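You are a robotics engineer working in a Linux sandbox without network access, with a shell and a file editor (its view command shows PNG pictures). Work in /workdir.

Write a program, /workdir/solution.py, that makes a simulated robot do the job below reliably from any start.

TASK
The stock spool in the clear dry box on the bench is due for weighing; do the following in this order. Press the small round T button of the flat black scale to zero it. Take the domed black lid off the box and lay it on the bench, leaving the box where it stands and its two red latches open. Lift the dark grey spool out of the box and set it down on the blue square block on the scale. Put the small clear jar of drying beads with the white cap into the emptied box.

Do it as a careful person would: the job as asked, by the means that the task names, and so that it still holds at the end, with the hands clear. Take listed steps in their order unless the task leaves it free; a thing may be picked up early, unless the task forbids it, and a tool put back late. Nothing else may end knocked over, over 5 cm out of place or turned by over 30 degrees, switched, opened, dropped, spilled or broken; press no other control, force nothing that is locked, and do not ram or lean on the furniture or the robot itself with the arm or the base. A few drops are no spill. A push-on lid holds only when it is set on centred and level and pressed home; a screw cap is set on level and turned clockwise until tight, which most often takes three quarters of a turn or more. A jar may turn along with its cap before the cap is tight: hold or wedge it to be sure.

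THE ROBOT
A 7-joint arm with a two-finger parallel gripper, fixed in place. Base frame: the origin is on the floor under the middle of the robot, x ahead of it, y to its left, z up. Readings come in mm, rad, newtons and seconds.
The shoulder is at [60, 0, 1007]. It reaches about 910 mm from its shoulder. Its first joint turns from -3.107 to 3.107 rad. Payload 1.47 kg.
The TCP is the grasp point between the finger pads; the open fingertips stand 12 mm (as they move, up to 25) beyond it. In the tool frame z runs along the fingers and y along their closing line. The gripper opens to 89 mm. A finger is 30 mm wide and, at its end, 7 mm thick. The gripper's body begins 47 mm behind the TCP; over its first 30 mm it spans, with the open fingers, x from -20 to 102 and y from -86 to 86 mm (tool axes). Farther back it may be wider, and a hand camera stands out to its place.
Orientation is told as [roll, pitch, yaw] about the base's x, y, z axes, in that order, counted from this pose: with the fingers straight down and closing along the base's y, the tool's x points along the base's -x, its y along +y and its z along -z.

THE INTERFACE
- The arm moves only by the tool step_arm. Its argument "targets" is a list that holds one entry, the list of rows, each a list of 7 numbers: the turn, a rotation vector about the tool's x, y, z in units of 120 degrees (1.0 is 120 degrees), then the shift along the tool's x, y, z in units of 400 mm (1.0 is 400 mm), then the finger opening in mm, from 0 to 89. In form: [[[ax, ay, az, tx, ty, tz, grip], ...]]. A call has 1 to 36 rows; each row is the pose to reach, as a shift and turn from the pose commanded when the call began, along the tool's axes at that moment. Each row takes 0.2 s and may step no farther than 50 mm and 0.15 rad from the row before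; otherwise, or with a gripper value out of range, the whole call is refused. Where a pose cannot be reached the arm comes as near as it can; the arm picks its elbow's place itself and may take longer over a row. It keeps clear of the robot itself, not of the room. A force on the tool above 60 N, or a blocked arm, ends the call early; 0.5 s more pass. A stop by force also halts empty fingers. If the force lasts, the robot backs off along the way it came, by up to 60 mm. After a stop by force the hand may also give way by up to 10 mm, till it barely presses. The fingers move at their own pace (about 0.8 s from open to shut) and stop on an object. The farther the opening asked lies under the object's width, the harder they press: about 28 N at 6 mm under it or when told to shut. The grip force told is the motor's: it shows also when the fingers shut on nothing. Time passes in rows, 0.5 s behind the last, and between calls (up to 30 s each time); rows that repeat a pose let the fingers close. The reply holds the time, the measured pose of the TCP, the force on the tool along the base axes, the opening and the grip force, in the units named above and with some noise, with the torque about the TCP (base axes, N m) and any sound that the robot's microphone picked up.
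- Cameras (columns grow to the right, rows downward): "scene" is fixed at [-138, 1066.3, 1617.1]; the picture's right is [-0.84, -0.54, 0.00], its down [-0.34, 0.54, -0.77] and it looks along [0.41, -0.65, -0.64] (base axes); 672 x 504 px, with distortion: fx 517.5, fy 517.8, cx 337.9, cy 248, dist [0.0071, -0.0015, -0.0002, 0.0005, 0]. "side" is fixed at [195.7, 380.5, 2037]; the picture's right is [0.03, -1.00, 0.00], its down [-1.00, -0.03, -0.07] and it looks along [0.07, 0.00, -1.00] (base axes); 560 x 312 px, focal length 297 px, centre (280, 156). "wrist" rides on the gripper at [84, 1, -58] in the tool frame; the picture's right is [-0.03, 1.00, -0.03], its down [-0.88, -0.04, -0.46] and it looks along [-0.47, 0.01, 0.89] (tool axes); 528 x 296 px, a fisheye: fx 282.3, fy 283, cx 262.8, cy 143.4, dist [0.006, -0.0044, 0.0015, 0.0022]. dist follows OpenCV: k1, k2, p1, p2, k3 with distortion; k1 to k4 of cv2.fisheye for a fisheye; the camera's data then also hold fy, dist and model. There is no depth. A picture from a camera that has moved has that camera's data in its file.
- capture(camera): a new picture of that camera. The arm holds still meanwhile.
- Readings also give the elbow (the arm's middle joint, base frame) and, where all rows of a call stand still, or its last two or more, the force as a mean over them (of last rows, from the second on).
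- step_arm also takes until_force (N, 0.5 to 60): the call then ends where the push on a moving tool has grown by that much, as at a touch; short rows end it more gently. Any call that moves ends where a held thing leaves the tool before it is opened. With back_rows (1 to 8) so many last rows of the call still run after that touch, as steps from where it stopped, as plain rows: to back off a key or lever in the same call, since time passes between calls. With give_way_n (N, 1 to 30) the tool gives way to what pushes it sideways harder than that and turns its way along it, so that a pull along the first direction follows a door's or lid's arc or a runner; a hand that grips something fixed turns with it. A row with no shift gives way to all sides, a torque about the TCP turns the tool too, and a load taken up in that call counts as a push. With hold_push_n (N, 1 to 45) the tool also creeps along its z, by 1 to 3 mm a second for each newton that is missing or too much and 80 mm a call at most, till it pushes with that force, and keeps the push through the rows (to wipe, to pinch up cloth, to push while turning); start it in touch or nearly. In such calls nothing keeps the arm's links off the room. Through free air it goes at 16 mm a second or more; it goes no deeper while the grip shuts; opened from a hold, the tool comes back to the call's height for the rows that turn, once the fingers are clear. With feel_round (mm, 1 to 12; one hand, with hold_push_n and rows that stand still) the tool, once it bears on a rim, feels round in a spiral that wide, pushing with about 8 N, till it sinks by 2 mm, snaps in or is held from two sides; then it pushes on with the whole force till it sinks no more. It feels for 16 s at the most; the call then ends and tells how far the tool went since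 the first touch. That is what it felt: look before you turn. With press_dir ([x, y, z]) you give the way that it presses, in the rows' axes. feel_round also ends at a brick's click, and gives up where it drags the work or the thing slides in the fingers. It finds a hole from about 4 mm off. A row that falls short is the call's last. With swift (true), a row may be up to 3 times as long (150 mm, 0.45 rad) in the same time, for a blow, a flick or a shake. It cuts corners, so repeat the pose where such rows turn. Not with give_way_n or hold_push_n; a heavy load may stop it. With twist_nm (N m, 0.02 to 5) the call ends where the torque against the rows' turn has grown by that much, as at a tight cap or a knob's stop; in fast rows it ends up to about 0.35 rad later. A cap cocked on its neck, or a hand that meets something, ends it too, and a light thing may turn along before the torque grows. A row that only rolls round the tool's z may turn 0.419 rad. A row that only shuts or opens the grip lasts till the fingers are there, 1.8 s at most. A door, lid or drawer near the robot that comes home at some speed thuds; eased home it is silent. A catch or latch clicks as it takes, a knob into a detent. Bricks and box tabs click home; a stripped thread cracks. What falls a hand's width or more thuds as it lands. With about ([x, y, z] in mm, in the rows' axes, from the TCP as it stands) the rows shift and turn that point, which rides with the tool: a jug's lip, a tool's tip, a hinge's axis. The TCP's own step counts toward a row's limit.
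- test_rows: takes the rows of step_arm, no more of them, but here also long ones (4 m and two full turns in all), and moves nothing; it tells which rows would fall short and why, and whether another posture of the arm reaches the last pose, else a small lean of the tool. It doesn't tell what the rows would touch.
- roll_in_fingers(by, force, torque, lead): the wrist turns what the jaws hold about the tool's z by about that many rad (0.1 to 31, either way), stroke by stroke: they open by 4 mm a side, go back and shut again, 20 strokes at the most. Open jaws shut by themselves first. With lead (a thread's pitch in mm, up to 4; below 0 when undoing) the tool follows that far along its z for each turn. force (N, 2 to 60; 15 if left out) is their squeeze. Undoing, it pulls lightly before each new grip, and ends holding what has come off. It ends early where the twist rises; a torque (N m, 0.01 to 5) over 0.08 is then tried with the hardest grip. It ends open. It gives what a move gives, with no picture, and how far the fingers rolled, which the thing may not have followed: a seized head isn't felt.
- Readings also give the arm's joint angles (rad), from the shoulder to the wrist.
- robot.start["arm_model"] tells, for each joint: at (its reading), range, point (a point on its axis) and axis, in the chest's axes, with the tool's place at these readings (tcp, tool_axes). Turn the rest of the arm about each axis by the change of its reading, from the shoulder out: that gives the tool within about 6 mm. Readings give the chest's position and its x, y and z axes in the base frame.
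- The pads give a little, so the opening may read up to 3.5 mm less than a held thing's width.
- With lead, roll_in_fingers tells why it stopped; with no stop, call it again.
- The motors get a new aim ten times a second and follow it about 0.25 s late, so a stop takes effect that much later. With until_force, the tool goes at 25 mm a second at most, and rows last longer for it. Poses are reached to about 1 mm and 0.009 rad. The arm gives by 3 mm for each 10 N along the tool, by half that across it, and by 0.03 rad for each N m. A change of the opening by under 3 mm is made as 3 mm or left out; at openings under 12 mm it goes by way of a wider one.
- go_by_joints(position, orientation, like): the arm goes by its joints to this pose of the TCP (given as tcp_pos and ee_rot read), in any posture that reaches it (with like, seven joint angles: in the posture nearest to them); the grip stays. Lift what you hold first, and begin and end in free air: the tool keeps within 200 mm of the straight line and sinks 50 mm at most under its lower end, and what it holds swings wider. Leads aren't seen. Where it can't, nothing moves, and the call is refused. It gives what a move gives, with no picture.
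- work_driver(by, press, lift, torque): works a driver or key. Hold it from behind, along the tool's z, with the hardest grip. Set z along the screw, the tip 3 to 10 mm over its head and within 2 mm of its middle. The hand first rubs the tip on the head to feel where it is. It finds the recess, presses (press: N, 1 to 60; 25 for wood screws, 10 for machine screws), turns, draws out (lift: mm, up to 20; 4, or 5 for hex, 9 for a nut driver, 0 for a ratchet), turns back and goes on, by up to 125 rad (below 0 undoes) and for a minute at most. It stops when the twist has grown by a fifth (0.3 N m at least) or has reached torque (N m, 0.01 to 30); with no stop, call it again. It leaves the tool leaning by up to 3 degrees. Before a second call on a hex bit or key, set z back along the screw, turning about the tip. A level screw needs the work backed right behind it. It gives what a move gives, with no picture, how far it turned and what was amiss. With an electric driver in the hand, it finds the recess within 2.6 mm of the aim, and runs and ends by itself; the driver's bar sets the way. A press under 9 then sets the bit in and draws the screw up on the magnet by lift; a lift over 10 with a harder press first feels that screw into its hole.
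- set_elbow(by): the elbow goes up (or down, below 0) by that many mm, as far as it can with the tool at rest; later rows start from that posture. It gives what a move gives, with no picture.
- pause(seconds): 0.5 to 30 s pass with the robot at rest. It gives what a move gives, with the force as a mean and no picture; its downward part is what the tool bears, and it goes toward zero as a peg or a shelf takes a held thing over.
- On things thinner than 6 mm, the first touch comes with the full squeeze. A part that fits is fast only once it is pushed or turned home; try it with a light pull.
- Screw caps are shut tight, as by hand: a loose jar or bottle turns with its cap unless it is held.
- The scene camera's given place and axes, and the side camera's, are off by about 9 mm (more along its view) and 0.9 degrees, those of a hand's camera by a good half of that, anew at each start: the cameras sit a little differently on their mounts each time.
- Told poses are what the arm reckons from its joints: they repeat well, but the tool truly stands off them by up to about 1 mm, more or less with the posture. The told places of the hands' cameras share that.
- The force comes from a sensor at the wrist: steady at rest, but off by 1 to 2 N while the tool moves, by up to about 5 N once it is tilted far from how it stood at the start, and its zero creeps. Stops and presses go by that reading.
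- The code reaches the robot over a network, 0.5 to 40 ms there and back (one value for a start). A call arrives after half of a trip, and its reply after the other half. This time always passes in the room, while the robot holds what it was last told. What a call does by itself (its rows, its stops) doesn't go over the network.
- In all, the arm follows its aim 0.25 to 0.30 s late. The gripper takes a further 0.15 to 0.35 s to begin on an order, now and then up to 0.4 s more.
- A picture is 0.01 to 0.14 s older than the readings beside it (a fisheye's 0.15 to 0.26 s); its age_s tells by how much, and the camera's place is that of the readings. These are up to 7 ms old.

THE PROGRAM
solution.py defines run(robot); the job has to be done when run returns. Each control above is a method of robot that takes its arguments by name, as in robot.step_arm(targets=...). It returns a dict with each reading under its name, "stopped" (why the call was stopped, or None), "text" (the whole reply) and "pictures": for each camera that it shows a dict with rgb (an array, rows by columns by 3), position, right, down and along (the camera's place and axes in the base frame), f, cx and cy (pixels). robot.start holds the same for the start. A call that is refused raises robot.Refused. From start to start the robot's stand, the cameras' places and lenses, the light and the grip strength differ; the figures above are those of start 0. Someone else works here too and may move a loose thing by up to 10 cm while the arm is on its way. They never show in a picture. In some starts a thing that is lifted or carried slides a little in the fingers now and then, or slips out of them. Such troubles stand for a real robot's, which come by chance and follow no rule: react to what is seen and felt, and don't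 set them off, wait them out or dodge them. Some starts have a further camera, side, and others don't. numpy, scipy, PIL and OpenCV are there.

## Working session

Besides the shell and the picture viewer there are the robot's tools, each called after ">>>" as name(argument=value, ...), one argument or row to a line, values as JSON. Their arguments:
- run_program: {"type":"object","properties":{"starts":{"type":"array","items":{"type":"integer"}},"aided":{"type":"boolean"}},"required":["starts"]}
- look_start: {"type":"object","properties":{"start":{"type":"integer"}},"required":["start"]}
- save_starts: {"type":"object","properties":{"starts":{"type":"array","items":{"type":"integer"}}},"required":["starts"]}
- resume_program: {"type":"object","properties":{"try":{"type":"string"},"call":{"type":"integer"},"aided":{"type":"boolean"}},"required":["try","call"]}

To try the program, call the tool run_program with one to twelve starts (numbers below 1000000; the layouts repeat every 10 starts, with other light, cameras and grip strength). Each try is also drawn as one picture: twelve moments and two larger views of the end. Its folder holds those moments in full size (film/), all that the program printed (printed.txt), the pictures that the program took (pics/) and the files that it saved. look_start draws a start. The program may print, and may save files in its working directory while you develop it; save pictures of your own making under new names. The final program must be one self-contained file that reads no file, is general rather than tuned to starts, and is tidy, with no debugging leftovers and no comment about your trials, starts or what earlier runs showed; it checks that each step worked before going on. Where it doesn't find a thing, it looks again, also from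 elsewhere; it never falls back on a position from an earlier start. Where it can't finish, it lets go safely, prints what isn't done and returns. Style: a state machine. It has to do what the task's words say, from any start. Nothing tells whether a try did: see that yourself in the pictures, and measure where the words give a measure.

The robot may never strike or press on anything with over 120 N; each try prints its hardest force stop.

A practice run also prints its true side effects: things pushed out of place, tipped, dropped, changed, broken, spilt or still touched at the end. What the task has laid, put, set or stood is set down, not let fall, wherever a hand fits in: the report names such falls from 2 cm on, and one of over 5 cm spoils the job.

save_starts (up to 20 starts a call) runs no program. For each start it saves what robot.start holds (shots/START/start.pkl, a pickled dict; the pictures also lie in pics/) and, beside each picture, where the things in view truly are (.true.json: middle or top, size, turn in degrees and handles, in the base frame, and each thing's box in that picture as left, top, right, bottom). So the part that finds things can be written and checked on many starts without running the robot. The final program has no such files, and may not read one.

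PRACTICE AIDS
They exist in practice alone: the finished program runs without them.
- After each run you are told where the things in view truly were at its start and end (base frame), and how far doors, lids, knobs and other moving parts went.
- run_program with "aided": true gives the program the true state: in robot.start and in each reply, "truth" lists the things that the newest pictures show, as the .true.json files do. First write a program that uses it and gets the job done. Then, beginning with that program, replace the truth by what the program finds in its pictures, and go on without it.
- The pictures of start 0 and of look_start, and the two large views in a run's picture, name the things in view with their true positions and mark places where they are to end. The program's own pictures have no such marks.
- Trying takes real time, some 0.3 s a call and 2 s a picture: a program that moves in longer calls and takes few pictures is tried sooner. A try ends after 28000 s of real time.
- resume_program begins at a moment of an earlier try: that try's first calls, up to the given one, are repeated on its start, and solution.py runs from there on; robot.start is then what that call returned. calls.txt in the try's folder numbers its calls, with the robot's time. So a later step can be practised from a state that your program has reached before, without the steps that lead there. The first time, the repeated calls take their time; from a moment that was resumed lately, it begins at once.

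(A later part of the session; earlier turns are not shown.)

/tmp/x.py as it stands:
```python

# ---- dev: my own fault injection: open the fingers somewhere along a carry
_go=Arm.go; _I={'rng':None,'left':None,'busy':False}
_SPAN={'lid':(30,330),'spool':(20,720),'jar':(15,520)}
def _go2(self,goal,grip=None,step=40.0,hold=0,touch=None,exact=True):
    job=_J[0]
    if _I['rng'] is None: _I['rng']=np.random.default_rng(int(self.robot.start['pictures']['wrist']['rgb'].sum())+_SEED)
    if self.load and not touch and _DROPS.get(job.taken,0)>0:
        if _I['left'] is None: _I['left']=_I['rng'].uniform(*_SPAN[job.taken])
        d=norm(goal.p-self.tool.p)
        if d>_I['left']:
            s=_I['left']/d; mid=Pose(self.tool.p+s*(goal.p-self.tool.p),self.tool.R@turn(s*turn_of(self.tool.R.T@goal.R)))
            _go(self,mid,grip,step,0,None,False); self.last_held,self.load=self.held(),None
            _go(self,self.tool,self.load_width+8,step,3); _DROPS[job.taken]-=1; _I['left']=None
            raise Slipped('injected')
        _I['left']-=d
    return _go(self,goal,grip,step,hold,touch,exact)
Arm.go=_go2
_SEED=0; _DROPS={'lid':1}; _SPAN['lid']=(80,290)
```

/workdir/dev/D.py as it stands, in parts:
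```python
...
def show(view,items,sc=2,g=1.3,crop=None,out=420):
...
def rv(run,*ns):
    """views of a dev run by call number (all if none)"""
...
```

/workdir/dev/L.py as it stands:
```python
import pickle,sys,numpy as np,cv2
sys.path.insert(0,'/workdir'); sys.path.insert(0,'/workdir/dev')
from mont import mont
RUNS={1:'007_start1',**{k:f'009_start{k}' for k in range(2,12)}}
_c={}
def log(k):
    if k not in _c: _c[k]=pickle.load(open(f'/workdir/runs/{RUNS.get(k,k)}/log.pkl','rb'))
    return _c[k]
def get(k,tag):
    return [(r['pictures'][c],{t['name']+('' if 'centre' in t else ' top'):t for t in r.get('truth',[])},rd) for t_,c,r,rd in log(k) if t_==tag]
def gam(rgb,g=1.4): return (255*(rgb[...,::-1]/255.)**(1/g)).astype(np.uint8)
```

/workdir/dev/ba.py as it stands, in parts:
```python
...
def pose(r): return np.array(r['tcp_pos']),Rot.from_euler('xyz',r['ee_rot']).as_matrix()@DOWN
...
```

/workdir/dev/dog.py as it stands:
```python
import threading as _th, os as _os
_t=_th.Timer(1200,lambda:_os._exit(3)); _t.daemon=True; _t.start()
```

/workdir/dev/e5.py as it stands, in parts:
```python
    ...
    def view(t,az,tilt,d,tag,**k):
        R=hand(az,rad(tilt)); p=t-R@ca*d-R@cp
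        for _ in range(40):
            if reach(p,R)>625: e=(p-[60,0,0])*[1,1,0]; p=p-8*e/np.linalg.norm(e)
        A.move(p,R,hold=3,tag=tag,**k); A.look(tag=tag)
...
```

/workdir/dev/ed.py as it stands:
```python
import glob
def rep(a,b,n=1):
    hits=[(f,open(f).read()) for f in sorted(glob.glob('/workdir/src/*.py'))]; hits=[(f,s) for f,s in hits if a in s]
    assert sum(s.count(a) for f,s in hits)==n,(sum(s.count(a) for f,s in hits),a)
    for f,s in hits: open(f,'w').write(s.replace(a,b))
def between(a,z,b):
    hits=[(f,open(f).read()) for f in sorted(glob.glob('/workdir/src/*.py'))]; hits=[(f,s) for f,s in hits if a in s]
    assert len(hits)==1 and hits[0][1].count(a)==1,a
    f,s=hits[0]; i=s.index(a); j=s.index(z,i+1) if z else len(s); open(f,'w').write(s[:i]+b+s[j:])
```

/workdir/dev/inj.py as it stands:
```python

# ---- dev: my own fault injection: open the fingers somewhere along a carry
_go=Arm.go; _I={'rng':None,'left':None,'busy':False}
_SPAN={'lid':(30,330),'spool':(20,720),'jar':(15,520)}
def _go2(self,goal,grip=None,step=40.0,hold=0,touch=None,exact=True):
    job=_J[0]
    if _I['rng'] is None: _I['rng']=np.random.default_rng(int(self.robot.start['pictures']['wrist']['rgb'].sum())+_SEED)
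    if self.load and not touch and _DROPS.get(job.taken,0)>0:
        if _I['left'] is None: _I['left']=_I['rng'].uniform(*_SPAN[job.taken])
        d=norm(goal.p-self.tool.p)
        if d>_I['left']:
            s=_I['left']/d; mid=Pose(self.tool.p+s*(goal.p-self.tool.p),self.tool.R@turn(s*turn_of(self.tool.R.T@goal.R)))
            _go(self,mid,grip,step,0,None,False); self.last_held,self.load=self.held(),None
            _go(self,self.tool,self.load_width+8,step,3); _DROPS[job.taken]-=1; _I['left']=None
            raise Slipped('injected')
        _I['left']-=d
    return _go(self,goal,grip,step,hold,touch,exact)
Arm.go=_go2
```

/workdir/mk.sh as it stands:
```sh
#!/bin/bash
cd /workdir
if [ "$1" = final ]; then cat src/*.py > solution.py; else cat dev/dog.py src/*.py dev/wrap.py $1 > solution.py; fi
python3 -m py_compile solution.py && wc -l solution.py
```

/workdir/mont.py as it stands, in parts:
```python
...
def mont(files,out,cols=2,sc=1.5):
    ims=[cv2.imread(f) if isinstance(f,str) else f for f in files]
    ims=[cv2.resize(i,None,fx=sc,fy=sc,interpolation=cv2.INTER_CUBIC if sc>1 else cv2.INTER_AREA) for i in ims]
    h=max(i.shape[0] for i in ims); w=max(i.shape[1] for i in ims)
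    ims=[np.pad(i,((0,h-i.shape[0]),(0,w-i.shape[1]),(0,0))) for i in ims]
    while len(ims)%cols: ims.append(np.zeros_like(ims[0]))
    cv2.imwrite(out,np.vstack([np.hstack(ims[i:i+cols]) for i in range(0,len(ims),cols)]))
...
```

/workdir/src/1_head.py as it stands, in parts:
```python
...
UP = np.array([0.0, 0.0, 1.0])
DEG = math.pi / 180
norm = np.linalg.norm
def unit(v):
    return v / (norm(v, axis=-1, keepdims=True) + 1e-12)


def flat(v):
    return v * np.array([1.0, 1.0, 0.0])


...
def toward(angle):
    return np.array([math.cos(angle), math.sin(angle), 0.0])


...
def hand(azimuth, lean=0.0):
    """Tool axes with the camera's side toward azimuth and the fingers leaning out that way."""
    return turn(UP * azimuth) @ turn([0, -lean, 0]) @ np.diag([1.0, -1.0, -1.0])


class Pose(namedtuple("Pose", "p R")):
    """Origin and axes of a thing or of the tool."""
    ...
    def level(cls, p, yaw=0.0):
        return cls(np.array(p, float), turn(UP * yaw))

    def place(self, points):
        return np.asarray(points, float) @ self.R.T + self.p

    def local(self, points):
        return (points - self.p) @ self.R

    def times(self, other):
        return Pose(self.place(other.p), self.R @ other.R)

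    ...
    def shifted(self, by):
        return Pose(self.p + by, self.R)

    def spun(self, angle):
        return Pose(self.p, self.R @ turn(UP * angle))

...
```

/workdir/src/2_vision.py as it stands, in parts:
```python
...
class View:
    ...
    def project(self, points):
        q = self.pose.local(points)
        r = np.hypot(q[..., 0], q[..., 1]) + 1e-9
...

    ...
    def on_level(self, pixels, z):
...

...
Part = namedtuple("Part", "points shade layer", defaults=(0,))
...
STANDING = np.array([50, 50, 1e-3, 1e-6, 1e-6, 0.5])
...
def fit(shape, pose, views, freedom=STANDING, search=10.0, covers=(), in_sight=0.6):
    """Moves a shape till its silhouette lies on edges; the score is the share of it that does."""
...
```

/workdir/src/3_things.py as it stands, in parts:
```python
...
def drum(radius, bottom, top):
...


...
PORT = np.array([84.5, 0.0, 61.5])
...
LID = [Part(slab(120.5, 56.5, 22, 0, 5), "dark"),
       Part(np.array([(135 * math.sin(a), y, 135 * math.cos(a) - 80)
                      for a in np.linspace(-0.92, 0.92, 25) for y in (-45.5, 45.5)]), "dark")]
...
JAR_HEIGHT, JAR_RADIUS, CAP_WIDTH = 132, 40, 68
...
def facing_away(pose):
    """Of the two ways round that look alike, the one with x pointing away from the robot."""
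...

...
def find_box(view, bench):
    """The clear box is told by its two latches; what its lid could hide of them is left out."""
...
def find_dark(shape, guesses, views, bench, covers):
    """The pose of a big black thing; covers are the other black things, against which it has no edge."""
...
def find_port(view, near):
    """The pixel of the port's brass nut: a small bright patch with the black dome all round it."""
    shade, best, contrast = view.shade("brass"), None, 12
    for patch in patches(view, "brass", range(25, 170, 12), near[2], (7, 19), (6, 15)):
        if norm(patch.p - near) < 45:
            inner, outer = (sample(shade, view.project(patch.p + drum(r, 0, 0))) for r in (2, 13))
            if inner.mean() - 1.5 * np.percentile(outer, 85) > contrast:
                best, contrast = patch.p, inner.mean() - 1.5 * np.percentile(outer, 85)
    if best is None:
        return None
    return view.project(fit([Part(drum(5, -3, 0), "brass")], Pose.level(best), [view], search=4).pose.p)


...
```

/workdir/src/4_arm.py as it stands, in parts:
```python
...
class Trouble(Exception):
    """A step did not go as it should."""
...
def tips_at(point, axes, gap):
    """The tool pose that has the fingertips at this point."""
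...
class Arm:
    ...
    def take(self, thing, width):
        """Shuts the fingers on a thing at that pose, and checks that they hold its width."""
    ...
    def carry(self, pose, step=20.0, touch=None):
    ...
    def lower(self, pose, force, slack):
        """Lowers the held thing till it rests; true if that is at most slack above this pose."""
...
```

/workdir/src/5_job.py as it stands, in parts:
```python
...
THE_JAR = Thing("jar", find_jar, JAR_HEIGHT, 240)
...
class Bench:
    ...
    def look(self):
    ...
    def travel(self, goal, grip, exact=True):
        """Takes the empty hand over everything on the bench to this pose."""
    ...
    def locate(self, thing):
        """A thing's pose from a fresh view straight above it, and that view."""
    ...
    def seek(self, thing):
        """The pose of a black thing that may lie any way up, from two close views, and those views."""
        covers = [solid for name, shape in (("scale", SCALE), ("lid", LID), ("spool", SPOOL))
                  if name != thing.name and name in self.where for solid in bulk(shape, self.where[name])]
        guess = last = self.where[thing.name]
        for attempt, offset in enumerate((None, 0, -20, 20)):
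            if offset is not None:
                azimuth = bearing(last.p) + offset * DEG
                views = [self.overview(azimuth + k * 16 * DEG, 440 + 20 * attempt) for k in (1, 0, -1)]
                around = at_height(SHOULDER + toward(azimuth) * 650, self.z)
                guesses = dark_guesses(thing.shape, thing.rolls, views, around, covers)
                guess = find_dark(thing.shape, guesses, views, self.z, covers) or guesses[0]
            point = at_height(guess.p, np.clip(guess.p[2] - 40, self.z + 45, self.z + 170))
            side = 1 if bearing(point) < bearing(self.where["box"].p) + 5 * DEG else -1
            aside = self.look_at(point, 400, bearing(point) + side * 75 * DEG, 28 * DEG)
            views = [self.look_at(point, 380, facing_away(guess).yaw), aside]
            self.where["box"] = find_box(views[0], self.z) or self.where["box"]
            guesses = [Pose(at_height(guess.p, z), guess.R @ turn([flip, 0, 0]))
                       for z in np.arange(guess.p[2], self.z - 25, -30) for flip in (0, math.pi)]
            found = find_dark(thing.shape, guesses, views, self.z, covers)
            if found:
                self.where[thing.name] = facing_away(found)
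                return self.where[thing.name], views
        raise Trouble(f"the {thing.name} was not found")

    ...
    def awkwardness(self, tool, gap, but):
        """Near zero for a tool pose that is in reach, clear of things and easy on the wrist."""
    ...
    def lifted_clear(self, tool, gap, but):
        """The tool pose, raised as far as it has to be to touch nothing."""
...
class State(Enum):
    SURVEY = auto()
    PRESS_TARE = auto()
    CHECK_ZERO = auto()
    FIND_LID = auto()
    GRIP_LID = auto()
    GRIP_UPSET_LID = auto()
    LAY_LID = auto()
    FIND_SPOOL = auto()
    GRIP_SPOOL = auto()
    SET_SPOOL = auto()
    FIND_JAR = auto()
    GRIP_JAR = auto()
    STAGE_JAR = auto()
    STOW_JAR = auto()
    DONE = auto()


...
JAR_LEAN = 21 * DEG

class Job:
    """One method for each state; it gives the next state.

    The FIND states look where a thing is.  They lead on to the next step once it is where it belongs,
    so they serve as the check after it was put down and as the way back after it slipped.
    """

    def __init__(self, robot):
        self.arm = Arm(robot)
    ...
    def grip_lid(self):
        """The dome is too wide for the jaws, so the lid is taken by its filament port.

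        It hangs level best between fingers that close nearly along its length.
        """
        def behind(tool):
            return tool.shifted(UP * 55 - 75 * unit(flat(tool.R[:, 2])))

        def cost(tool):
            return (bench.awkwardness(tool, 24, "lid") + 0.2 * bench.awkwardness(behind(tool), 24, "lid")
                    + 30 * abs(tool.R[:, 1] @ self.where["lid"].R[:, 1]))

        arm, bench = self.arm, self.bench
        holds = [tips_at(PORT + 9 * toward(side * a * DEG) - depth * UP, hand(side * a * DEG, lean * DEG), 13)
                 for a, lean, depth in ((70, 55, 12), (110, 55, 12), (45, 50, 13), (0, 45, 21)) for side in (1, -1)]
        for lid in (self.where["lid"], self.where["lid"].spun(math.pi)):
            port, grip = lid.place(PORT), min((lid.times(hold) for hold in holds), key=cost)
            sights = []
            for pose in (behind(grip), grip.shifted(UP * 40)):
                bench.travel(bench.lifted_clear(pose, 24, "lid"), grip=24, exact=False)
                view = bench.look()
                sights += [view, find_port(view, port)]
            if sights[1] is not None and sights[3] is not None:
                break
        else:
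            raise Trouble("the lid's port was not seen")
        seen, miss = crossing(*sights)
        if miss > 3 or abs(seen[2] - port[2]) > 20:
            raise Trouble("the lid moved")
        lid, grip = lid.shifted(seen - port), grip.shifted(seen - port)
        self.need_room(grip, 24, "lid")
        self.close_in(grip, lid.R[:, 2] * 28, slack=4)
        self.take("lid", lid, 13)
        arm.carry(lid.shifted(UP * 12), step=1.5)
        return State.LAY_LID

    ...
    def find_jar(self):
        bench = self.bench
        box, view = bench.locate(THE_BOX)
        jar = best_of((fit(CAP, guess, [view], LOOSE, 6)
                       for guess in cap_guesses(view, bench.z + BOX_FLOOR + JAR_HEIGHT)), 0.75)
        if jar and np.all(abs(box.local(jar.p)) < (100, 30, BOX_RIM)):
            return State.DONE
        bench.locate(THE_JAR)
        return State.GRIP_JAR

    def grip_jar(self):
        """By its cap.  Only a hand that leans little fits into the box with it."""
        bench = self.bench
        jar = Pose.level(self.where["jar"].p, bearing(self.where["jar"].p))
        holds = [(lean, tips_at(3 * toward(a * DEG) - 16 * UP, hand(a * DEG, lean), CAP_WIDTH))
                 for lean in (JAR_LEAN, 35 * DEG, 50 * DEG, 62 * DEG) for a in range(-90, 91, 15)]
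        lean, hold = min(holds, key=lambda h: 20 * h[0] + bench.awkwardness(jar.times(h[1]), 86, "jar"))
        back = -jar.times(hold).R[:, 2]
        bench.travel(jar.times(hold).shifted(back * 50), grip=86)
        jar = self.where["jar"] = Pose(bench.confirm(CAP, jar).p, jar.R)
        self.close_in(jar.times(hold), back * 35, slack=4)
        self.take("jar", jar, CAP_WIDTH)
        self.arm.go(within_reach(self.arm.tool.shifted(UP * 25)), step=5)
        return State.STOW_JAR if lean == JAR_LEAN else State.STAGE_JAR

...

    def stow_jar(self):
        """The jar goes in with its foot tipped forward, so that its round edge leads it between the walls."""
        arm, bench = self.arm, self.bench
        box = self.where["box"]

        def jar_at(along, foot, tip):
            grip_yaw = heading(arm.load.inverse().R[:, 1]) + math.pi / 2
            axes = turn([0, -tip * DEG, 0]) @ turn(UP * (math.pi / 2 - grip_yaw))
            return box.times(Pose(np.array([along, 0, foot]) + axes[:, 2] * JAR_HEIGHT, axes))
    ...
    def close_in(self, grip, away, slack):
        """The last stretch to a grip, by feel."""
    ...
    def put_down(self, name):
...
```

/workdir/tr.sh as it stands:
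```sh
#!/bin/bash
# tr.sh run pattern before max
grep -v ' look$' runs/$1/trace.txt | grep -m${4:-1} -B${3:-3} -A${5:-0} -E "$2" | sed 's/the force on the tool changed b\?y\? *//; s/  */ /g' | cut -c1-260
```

```bash
cd /workdir && cat > /tmp/e.py <<'E'
import sys; sys.path.insert(0,'dev')
from ed import *
between('''        """The dome is too wide for the jaws''','''            sights = []''','''        """The dome is too wide for the jaws, so the lid is taken by its filament port.

        Fingers that lie along the dome cover the port's whole length; from the side they cover less.
        """
        def behind(tool):
            return tool.shifted(UP * 65 - 75 * unit(flat(tool.R[:, 2])))

        def cost(tool):
            return (bench.awkwardness(tool, 24, "lid") + 0.2 * bench.awkwardness(behind(tool), 24, "lid")
                    + 3 * self.where["lid"].local(tool.p)[2])

        arm, bench = self.arm, self.bench
        holds = [tips_at(PORT + beyond * toward(side * a * DEG) - depth * UP, hand(side * a * DEG, lean * DEG), 13)
                 for a, lean, beyond, depth in ((0, 47, 21.5, 33), (45, 50, 9, 13), (70, 55, 9, 12), (110, 55, 9, 12))
                 for side in (1, -1)]
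        for lid in (self.where["lid"], self.where["lid"].spun(math.pi)):
            port, grip = lid.place(PORT), min((lid.times(hold) for hold in holds), key=cost)
''')
rep('(behind(grip), grip.shifted(UP * 40))','(behind(grip), grip.shifted(UP * 50))')
rep('lid.R[:, 2] * 28, slack=4','lid.R[:, 2] * 40, slack=4')
E
python3 /tmp/e.py && cat > dev/lidonly.py <<'E'

Job.find_spool=lambda self: State.DONE
E
./mk.sh dev/lidonly.py
```

```text
1332 solution.py
```

>>> run_program(
  starts=[4,9,15,17,20,23],
  aided=true,
)

```text
start 4: the program ran to its end; ended at 120 s after 81 calls; force stops 0; side effects: none; picture: runs/019_start4/film.png
truly, at the start (base frame, mm): kitchen scale tare button middle [581.0, 161.0, 860.0], slid to -0.0 (shut 0.0, open 2.0); rear dry box middle [302.0, 619.0, 928.0], turned -47.0 degrees; filament spool middle [302.0, 619.0, 949.0], turned 43.0 degrees; weighing riser top [628.0, 286.0, 889.0], turned 112.0 degrees; desiccant jar middle [96.0, 768.0, 905.0], turned -47.0 degrees; rear dry box right latch middle [356.0, 560.0, 1021.0], turned to 60.0 degrees (shut 0.0, open 60.0); rear dry box lid middle [302.0, 619.0, 1044.0], turned -47.0 degrees; rear dry box left latch middle [248.0, 677.0, 1021.0], turned to 60.0 degrees (shut 0.0, open 60.0)
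truly, at the end (base frame, mm): kitchen scale tare button middle [581.0, 161.0, 860.0], slid to -0.0 (shut 0.0, open 2.0); rear dry box middle [302.0, 619.0, 928.0], turned -47.0 degrees; filament spool middle [302.0, 619.0, 949.0], turned 63.0 degrees; weighing riser top [628.0, 286.0, 889.0], turned 112.0 degrees; desiccant jar middle [96.0, 768.0, 905.0], turned -47.0 degrees; rear dry box right latch middle [356.0, 560.0, 1021.0], turned to 60.0 degrees (shut 0.0, open 60.0); rear dry box lid middle [442.0, 437.0, 870.0], turned -47.0 degrees; rear dry box left latch middle [248.0, 677.0, 1021.0], turned to 60.0 degrees (shut 0.0, open 60.0); printed clip middle [487.0, 588.0, 849.0], turned -171.0 degrees; weighing riser middle [628.0, 286.0, 874.0], turned 116.0 degrees; kitchen scale middle [607.0, 260.0, 850.0], turned -47.0 degrees; job card middle [620.0, 527.0, 852.0], turned -42.0 degrees; pad of job cards middle [621.0, 532.0, 846.0], turned -44.0 degrees
truly, parts that move: kitchen scale tare button slides from 0 (shut) to 2 (open) mm: -0 at the start, -0 to 1 on the way, -0 at the end; rear dry box right latch turns from 0 (shut) to 60 (open) degrees: 60 at the start, 60 to 60 on the way, 60 at the end; rear dry box left latch turns from 0 (shut) to 60 (open) degrees: 60 at the start, 60 to 60 on the way, 60 at the end; tool drawer slides from 0 (shut) to 380 (open) mm: 67 at the start, 67 to 67 on the way, 67 at the end; dryer heat dial turns from -50 (shut) to 50 (open) degrees: -50 at the start, -50 to -50 on the way, -50 at the end
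smooth

start 9: the program ran to its end; ended at 117 s after 78 calls; force stops 0; side effects: none; picture: runs/019_start9/film.png
truly, at the start (base frame, mm): kitchen scale tare button middle [591.0, 130.0, 867.0], slid to -0.0 (shut 0.0, open 2.0); rear dry box middle [330.0, 598.0, 935.0], turned -49.0 degrees; filament spool middle [330.0, 598.0, 956.0], turned 41.0 degrees; weighing riser top [642.0, 254.0, 895.0], turned -91.0 degrees; desiccant jar middle [129.0, 755.0, 912.0], turned -49.0 degrees; rear dry box right latch middle [382.0, 538.0, 1028.0], turned to 60.0 degrees (shut 0.0, open 60.0); rear dry box lid middle [330.0, 598.0, 1051.0], turned -49.0 degrees; rear dry box left latch middle [278.0, 658.0, 1028.0], turned to 60.0 degrees (shut 0.0, open 60.0)
truly, at the end (base frame, mm): kitchen scale tare button middle [591.0, 130.0, 867.0], slid to -0.0 (shut 0.0, open 2.0); rear dry box middle [330.0, 598.0, 935.0], turned -50.0 degrees; filament spool middle [330.0, 598.0, 956.0], turned 39.0 degrees; weighing riser top [642.0, 254.0, 895.0], turned -91.0 degrees; desiccant jar middle [129.0, 755.0, 912.0], turned -49.0 degrees; rear dry box right latch middle [382.0, 537.0, 1028.0], turned to 60.0 degrees (shut 0.0, open 60.0); rear dry box lid middle [473.0, 416.0, 876.0], turned -50.0 degrees; weighing riser middle [642.0, 254.0, 881.0], turned -87.0 degrees; rear dry box left latch middle [279.0, 658.0, 1028.0], turned to 60.0 degrees (shut 0.0, open 60.0); kitchen scale middle [621.0, 228.0, 857.0], turned -49.0 degrees; printed clip middle [521.0, 574.0, 856.0], turned 180.0 degrees; job card middle [644.0, 495.0, 858.0], turned -44.0 degrees; pad of job cards middle [645.0, 499.0, 853.0], turned -46.0 degrees
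truly, parts that move: kitchen scale tare button slides from 0 (shut) to 2 (open) mm: -0 at the start, -0 to 0.9 on the way, -0 at the end; rear dry box right latch turns from 0 (shut) to 60 (open) degrees: 60 at the start, 60 to 60 on the way, 60 at the end; rear dry box left latch turns from 0 (shut) to 60 (open) degrees: 60 at the start, 60 to 60 on the way, 60 at the end; tool drawer slides from 0 (shut) to 380 (open) mm: 41.1 at the start, 41.1 to 41.1 on the way, 41.1 at the end; spares drawer slides from 0 (shut) to 380 (open) mm: 0 at the start, 0 to 0 on the way, 0 at the end; dryer heat dial turns from -50 (shut) to 50 (open) degrees: -50 at the start, -50 to -50 on the way, -50 at the end; dryer start key slides from 0 (shut) to 2 (open) mm: -0 at the start, -0 to -0 on the way, -0 at the end
smooth

start 15: the program ran to its end; ended at 208 s after 164 calls; force stops 0; side effects: none; picture: runs/019_start15/film.png
truly, at the start (base frame, mm): kitchen scale tare button middle [629.0, 50.0, 864.0], slid to -0.0 (shut 0.0, open 2.0); rear dry box middle [365.0, 516.0, 932.0], turned -49.0 degrees; filament spool middle [365.0, 516.0, 953.0], turned 41.0 degrees; weighing riser top [679.0, 181.0, 893.0], turned -48.0 degrees; desiccant jar middle [164.0, 672.0, 909.0], turned -49.0 degrees; rear dry box right latch middle [417.0, 456.0, 1025.0], turned to 60.0 degrees (shut 0.0, open 60.0)
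truly, at the end (base frame, mm): kitchen scale tare button middle [629.0, 50.0, 864.0], slid to -0.0 (shut 0.0, open 2.0); rear dry box middle [365.0, 517.0, 932.0], turned -49.0 degrees; filament spool middle [365.0, 517.0, 953.0], turned 41.0 degrees; weighing riser top [679.0, 181.0, 893.0], turned -48.0 degrees; desiccant jar middle [164.0, 672.0, 909.0], turned -49.0 degrees; rear dry box right latch middle [417.0, 457.0, 1025.0], turned to 60.0 degrees (shut 0.0, open 60.0); rear dry box lid middle [508.0, 338.0, 874.0], turned -49.0 degrees; rear dry box left latch middle [313.0, 576.0, 1025.0], turned to 60.0 degrees (shut 0.0, open 60.0); weighing riser middle [679.0, 181.0, 878.0], turned -44.0 degrees; kitchen scale middle [658.0, 148.0, 854.0], turned -49.0 degrees; job card middle [680.0, 415.0, 856.0], turned -44.0 degrees; pad of job cards middle [681.0, 419.0, 850.0], turned -46.0 degrees; printed clip middle [601.0, 550.0, 853.0], turned -172.0 degrees
truly, parts that move: kitchen scale tare button slides from 0 (shut) to 2 (open) mm: -0 at the start, -0 to 1.6 on the way, -0 at the end; rear dry box right latch turns from 0 (shut) to 60 (open) degrees: 60 at the start, 60 to 60 on the way, 60 at the end; rear dry box left latch turns from 0 (shut) to 60 (open) degrees: 60 at the start, 60 to 60 on the way, 60 at the end; tool drawer slides from 0 (shut) to 380 (open) mm: 0 at the start, 0 to 0 on the way, 0 at the end; spares drawer slides from 0 (shut) to 380 (open) mm: 0 at the start, 0 to 0 on the way, 0 at the end; dryer heat dial turns from -50 (shut) to 50 (open) degrees: -50 at the start, -50 to -50 on the way, -50 at the end
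TROUBLE grip_lid Trouble("the lid's port was not seen") | TROUBLE grip_lid Trouble("the lid's port was not seen") | TROUBLE grip_lid Trouble("the lid's port was not seen") | TROUBLE grip_lid Trouble("the lid's port was not seen")

start 17: the program ran to its end; ended at 152 s after 100 calls; force stops 0; side effects: none; picture: runs/019_start17/film.png
truly, at the start (base frame, mm): kitchen scale tare button middle [635.0, 170.0, 875.0], slid to -0.0 (shut 0.0, open 2.0); rear dry box middle [305.0, 592.0, 943.0], turned -41.0 degrees; filament spool middle [305.0, 592.0, 963.0], turned 50.0 degrees; weighing riser top [652.0, 300.0, 903.0], turned -144.0 degrees; desiccant jar middle [83.0, 717.0, 920.0], turned -41.0 degrees; rear dry box right latch middle [366.0, 540.0, 1036.0], turned to 60.0 degrees (shut 0.0, open 60.0); rear dry box lid middle [305.0, 592.0, 1059.0], turned -41.0 degrees; rear dry box left latch middle [245.0, 644.0, 1036.0], turned to 60.0 degrees (shut 0.0, open 60.0)
truly, at the end (base frame, mm): kitchen scale tare button middle [635.0, 170.0, 875.0], slid to -0.0 (shut 0.0, open 2.0); rear dry box middle [305.0, 592.0, 943.0], turned -41.0 degrees; filament spool middle [305.0, 592.0, 963.0], turned 49.0 degrees; weighing riser top [652.0, 300.0, 903.0], turned -144.0 degrees; desiccant jar middle [83.0, 717.0, 920.0], turned -41.0 degrees; rear dry box right latch middle [366.0, 540.0, 1036.0], turned to 60.0 degrees (shut 0.0, open 60.0); rear dry box lid middle [472.0, 437.0, 884.0], turned -40.0 degrees; rear dry box left latch middle [245.0, 644.0, 1036.0], turned to 60.0 degrees (shut 0.0, open 60.0); weighing riser middle [652.0, 300.0, 889.0], turned -140.0 degrees; kitchen scale middle [649.0, 271.0, 865.0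], turned -41.0 degrees; job card middle [632.0, 538.0, 866.0], turned -36.0 degrees; pad of job cards middle [632.0, 543.0, 861.0], turned -38.0 degrees; printed clip middle [545.0, 615.0, 864.0], turned 126.0 degrees; sanding block middle [480.0, 702.0, 871.0], turned 55.0 degrees
truly, parts that move: kitchen scale tare button slides from 0 (shut) to 2 (open) mm: -0 at the start, -0 to 0.8 on the way, -0 at the end; rear dry box right latch turns from 0 (shut) to 60 (open) degrees: 60 at the start, 60 to 60 on the way, 60 at the end; rear dry box left latch turns from 0 (shut) to 60 (open) degrees: 60 at the start, 60 to 60 on the way, 60 at the end; tool drawer slides from 0 (shut) to 380 (open) mm: 0 at the start, 0 to 0 on the way, 0 at the end; spares drawer slides from 0 (shut) to 380 (open) mm: 0 at the start, 0 to 0 on the way, 0 at the end; dryer heat dial turns from -50 (shut) to 50 (open) degrees: -50 at the start, -50 to -50 on the way, -50 at the end; dryer start key slides from 0 (shut) to 2 (open) mm: -0 at the start, -0 to -0 on the way, -0 at the end
TROUBLE lay_lid Slipped('it slipped out of the fingers')

start 20: the program ran to its end; ended at 121 s after 82 calls; force stops 0; side effects: none; picture: runs/019_start20/film.png
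truly, at the start (base frame, mm): kitchen scale tare button middle [568.0, 154.0, 872.0], slid to -0.0 (shut 0.0, open 2.0); rear dry box middle [242.0, 579.0, 940.0], turned -41.0 degrees; filament spool middle [242.0, 579.0, 961.0], turned 49.0 degrees; weighing riser top [599.0, 290.0, 901.0], turned -63.0 degrees; desiccant jar middle [21.0, 705.0, 917.0], turned -41.0 degrees; rear dry box right latch middle [302.0, 527.0, 1033.0], turned to 60.0 degrees (shut 0.0, open 60.0); rear dry box lid middle [242.0, 579.0, 1056.0], turned -41.0 degrees; rear dry box left latch middle [182.0, 631.0, 1033.0], turned to 60.0 degrees (shut 0.0, open 60.0)
truly, at the end (base frame, mm): kitchen scale tare button middle [568.0, 154.0, 872.0], slid to -0.0 (shut 0.0, open 2.0); rear dry box middle [242.0, 579.0, 940.0], turned -41.0 degrees; filament spool middle [242.0, 579.0, 961.0], turned -132.0 degrees; weighing riser top [599.0, 290.0, 901.0], turned -63.0 degrees; desiccant jar middle [21.0, 705.0, 917.0], turned -41.0 degrees; rear dry box right latch middle [302.0, 526.0, 1033.0], turned to 60.0 degrees (shut 0.0, open 60.0); rear dry box lid middle [408.0, 420.0, 882.0], turned -41.0 degrees; rear dry box left latch middle [182.0, 631.0, 1033.0], turned to 60.0 degrees (shut 0.0, open 60.0); weighing riser middle [599.0, 290.0, 886.0], turned -59.0 degrees; job card middle [568.0, 522.0, 863.0], turned -36.0 degrees; kitchen scale middle [583.0, 255.0, 862.0], turned -41.0 degrees; pad of job cards middle [568.0, 527.0, 858.0], turned -38.0 degrees; printed clip middle [491.0, 616.0, 861.0], turned 153.0 degrees
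truly, parts that move: kitchen scale tare button slides from 0 (shut) to 2 (open) mm: -0 at the start, -0 to 0.1 on the way, -0 at the end; rear dry box right latch turns from 0 (shut) to 60 (open) degrees: 60 at the start, 60 to 60 on the way, 60 at the end; rear dry box left latch turns from 0 (shut) to 60 (open) degrees: 60 at the start, 60 to 60 on the way, 60 at the end; tool drawer slides from 0 (shut) to 380 (open) mm: 36.1 at the start, 36.1 to 36.1 on the way, 36.1 at the end; spares drawer slides from 0 (shut) to 380 (open) mm: 0 at the start, 0 to 0 on the way, 0 at the end; dryer heat dial turns from -50 (shut) to 50 (open) degrees: -50 at the start, -50 to -50 on the way, -50 at the end; dryer start key slides from 0 (shut) to 2 (open) mm: -0 at the start, -0 to -0 on the way, -0 at the end
smooth

start 23: the program ran to its end; ended at 189 s after 166 calls; force stops 0; side effects: none; picture: runs/019_start23/film.png
truly, at the start (base frame, mm): kitchen scale tare button middle [598.0, 102.0, 866.0], slid to -0.0 (shut 0.0, open 2.0); rear dry box middle [303.0, 549.0, 934.0], turned -45.0 degrees; filament spool middle [303.0, 549.0, 954.0], turned 45.0 degrees; weighing riser top [642.0, 231.0, 894.0], turned 98.0 degrees; desiccant jar middle [92.0, 691.0, 911.0], turned -45.0 degrees; rear dry box top [303.0, 549.0, 857.0], turned -45.0 degrees
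truly, at the end (base frame, mm): kitchen scale tare button middle [598.0, 102.0, 866.0], slid to -0.0 (shut 0.0, open 2.0); rear dry box middle [303.0, 549.0, 934.0], turned -45.0 degrees; filament spool middle [303.0, 549.0, 954.0], turned 45.0 degrees; weighing riser top [642.0, 231.0, 894.0], turned 98.0 degrees; desiccant jar middle [92.0, 691.0, 911.0], turned -45.0 degrees; rear dry box top [303.0, 549.0, 857.0], turned -45.0 degrees; rear dry box lid middle [303.0, 549.0, 1050.0], turned -45.0 degrees; rear dry box right latch middle [359.0, 493.0, 1026.0], turned to 60.0 degrees (shut 0.0, open 60.0); rear dry box left latch middle [248.0, 606.0, 1026.0], turned to 60.0 degrees (shut 0.0, open 60.0); jar lid middle [92.0, 691.0, 971.0], turned -45.0 degrees; printed clip middle [512.0, 547.0, 855.0], turned -18.0 degrees; sanding block middle [512.0, 653.0, 862.0], turned -29.0 degrees
truly, parts that move: kitchen scale tare button slides from 0 (shut) to 2 (open) mm: -0 at the start, -0 to -0 on the way, -0 at the end; rear dry box right latch turns from 0 (shut) to 60 (open) degrees: 60 at the start, 60 to 60 on the way, 60 at the end; rear dry box left latch turns from 0 (shut) to 60 (open) degrees: 60 at the start, 60 to 60 on the way, 60 at the end; tool drawer slides from 0 (shut) to 380 (open) mm: 0 at the start, 0 to 0 on the way, 0 at the end; spares drawer slides from 0 (shut) to 380 (open) mm: 65.1 at the start, 65.1 to 65.1 on the way, 65.1 at the end; dryer heat dial turns from -50 (shut) to 50 (open) degrees: -50 at the start, -50 to -50 on the way, -50 at the end
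Not done: laying the lid on the bench, setting the spool on the block, putting the jar into the box (the lid's port was not seen).
TROUBLE grip_lid Trouble("the lid's port was not seen") | TROUBLE grip_lid Trouble("the lid's port was not seen") | TROUBLE grip_lid Trouble("the lid's port was not seen") | TROUBLE grip_lid Trouble("the lid's port was not seen") | TROUBLE grip_lid Trouble("the lid's port was not seen") | TROUBLE grip_lid Trouble("the lid's port was not seen")
```

```bash
cd /workdir && cat > ih.sh <<'E'
#!/bin/bash
# in-hand history: ih.sh runprefix thing
for d in runs/$1_*; do echo -n "${d#runs/}: "; grep -E "$2 in hand|TROUBLE" $d/trace.txt | sed -E 's/.* g ([0-9.]+) .*in hand \[([^]]*)\] tilt ([0-9]+).*/\2 t\3 g\1/; s/\. / /g; s/  */ /g; s/TROUBLE ([a-z_]+) .*/!\1/' | tr '\n' '|'; echo; done
E
chmod +x ih.sh; ./ih.sh 019 lid
```

```text
019_start15: !grip_lid|!grip_lid|!grip_lid|!grip_lid|-72 0 -53 t4 g12.7|-72 0 -53 t1 g12.7|-72 0 -53 t1 g12.7|-72 0 -53 t1 g12.7|-72 -0 -52 t0 g12.7|
019_start17: -73 -0 -51 t0 g12.8|-72 -1 -51 t0 g12.8|-73 -0 -52 t0 g12.8|-188 0 46 t0 g0.0|!lay_lid|-71 0 -54 t4 g12.8|-71 1 -54 t1 g12.8|-71 0 -54 t1 g12.8|-72 0 -54 t1 g12.8|-72 1 -53 t1 g12.8|
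019_start20: -73 0 -51 t1 g12.4|-75 1 -50 t2 g12.4|-80 1 -45 t6 g12.4|-80 1 -45 t6 g12.4|-80 0 -45 t5 g12.4|-80 0 -46 t5 g12.4|-79 -0 -46 t4 g12.4|
019_start23: !grip_lid|!grip_lid|!grip_lid|!grip_lid|!grip_lid|!grip_lid|
019_start4: -72 -0 -52 t1 g12.4|-72 -0 -52 t0 g12.7|-73 -0 -52 t0 g12.4|-78 -1 -47 t4 g12.4|-74 -0 -50 t1 g12.4|
019_start9: -74 -0 -51 t0 g12.8|-74 0 -50 t0 g12.8|-74 0 -50 t1 g12.8|-74 -0 -50 t0 g12.8|-74 -0 -51 t0 g12.8|
```

```bash
cd /workdir && ./tr.sh 019_start17 TROUBLE 2 1 0; cat > dev/t2.py <<'E'
import sys; sys.path.insert(0,'dev')
from D import *
ims=[]
for run in ['019_start%d'%k for k in (4,9,15,17,20,23)]+['018_start%d'%k for k in (0,1,2,3)]:
    al=rv(run,'find_lid'); z=al[0].z; box=find_box(al[0],z); vs=al[1:3][::-1]
    lid=facing_away(find_dark(LID,[box.shifted(UP*174)],vs,z,[]))
    o=[np.round(box.local(lid.p),1),round(lid.tilt/DEG,1)]
    for l in (lid,lid.spun(math.pi)):
        px=find_port(vs[0],l.place(PORT)); o.append(px is not None and np.round(l.local(vs[0].on_level(px,l.place(PORT)[2]))-PORT,1)[:2])
    for v in rv(run,'grip_lid')[:2]:
        f=fit(LID,lid,[v],STANDING,12,in_sight=.25); o+=[np.round(lid.local(f.pose.place(PORT))-PORT,1)[:2],round(f.score,2)]
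        if run=='019_start23': ims.append(show(v,[(LID,f.pose)],1))
    if run=='019_start23': ims+=[show(v,[(LID,lid)],1) for v in vs]
    print(run,*o)
mont(ims,'v/m.png',2,1)
E
python3 dev/t2.py
```

```text
 67 99.9 [ 529 502 1145] st 520 F [-0.3, -0.1, -2.5] g 12.8 [lid in hand [-73. -0. -52.] tilt 0]
 68 101.3 [ 530 500 1052] st 483 F [0.2, -0.7, -0.9] g 0.0 row 5: the held thing left the tool; th thud [lid in hand [-188. 0. 46.] tilt 0]
TROUBLE lay_lid Slipped('it slipped out of the fingers')
019_start4 [  0.2  -2.  173.4] 0.9 [-0.7  1. ] False [0.2 0.3] 0.97 [-0.  0.] 0.34
019_start9 [-2.000e-01 -1.000e-01  1.752e+02] 0.7 [-0.6 -0.8] False [ 0.8 -0.6] 0.95 [0.5 0.1] 0.31
019_start15 [ -0.6  -0.3 176.4] 3.7 [-0.1  4.4] False [-0.2 -1.1] 0.94 [0.6 1.3] 0.28
019_start17 [-1.000e-01  1.000e-01  1.737e+02] 0.4 [-0.2  0.2] False [ 0.1 -0.7] 1.0 [0.9 0.2] 0.31
019_start20 [ -0.6  -0.3 175.7] 1.6 [-0.1  2. ] False [0.2 0.3] 0.97 [0.5 0.5] 0.6
019_start23 [1.000e-01 3.000e-01 1.752e+02] 0.4 [-1.   0.4] False [-0.7 -0.8] 0.95 [ 0.2 -0.7] 0.98
018_start0 [  0.2  -0.8 175.9] 3.6 [-1.2  4.3] False [-0.5 -0. ] 0.74 [-0.9 -0.8] 0.76
018_start1 [ -0.5  -0.4 175.2] 1.1 [0.2 1. ] False [0.  1.3] 0.89 [0.1 1.4] 0.88
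018_start2 [-1.000e-01 -2.000e-01  1.749e+02] 0.1 [-0.8 -0.1] False [ 0.5 -0.4] 0.89 [0.7 0. ] 0.86
018_start3 [  0.2  -0.8 175.7] 2.9 [-0.8  3.3] False [-0.2 -0.7] 0.82 [ 0.8 -0.7] 0.81
```

View /workdir/v/m.png

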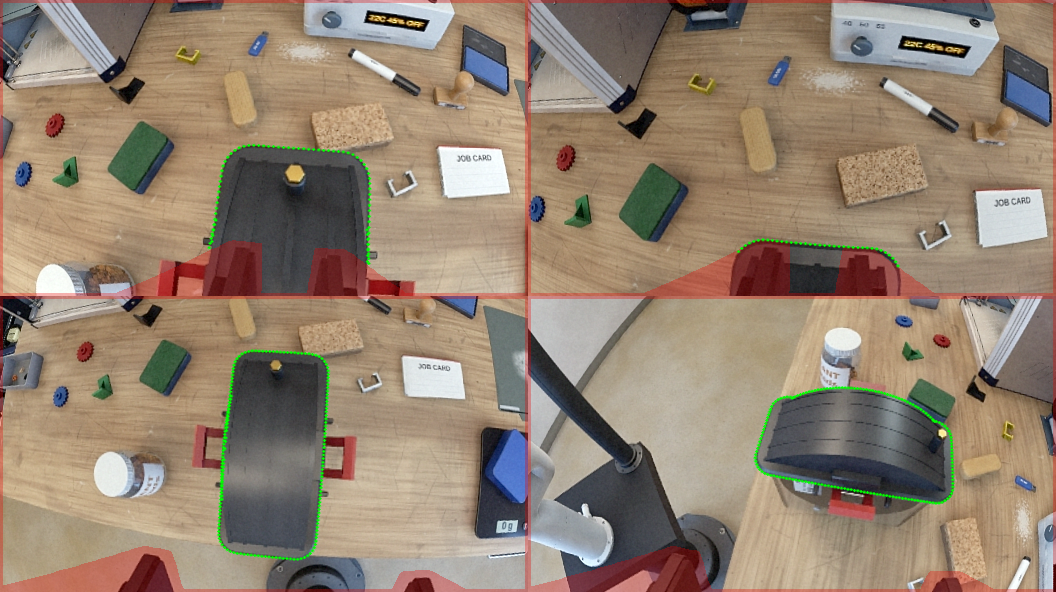

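```bash
cd /workdir && cat > /tmp/e.py <<'E'
import sys; sys.path.insert(0,'dev')
from ed import *
between('''            sights = []''','''        lid, grip = lid.shifted(seen''','''            bench.travel(bench.lifted_clear(behind(grip), 24, "lid"), grip=24, exact=False)
            seen = find_port(bench.look(), port)
            if seen is not None:
                break
        else:
            raise Trouble("the lid's port was not seen")
''')
rep('''    """The pixel of the port's brass nut: a small''','''    """The top of the port's brass nut: a small''')
rep('norm(patch.p - near) < 45','norm(patch.p - near) < 20')
rep('''    return view.project(fit([Part(drum(5, -3, 0), "brass")], Pose.level(best), [view], search=4).pose.p)''','''    return fit([Part(drum(5, -3, 0), "brass")], Pose.level(best), [view], search=4).pose.p''')
rep('''                self.where[thing.name] = facing_away(found)
''','''                found = Pose.level(found.p, found.yaw) if found.tilt < 5 * DEG else found
                self.where[thing.name] = facing_away(found)
''')
# jar
rep('''    STAGE_JAR = auto()
''','''    STAGE_JAR = auto()
    RESEAT_JAR = auto()
''')
rep('''            return State.DONE
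        bench.locate(THE_JAR)''','''            self.where["jar"] = jar
            return State.DONE if "jar" in self.set_down else State.RESEAT_JAR
        bench.locate(THE_JAR)''')
rep('''    def stow_jar(self):''','''    def reseat_jar(self):
        """A jar that slipped into the box is taken once more and stood up straight."""
        arm, box = self.arm, self.where["box"]
        jar = Pose(self.where["jar"].p, box.R)
        grip = jar.times(jar_hold(math.pi / 2, JAR_LEAN))
        self.bench.travel(grip.shifted(UP * 90), grip=86)
        self.close_in(grip, UP * 50, slack=6)
        self.take("jar", jar, CAP_WIDTH)
        arm.carry(jar.shifted(UP * 25), step=3)
        if not arm.lower(jar, 4, slack=15):
            raise Trouble("the jar did not reach the box's floor")
        self.put_down("jar")
        return State.FIND_JAR

    def stow_jar(self):''')
rep('''(lean, tips_at(3 * toward(a * DEG) - 16 * UP, hand(a * DEG, lean), CAP_WIDTH))''','''(lean, jar_hold(a * DEG, lean))''')
rep('''class Job:''','''def jar_hold(azimuth, lean):
    return tips_at(3 * toward(azimuth) - 16 * UP, hand(azimuth, lean), CAP_WIDTH)


class Job:''')
E
python3 /tmp/e.py && (cat dev/inj.py; echo "_SEED=0; _DROPS={'spool':1}; Job.find_jar=lambda self: State.DONE; MOST_VISITS=4") > /tmp/x.py; ./mk.sh /tmp/x.py
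```

```text
1364 solution.py
```

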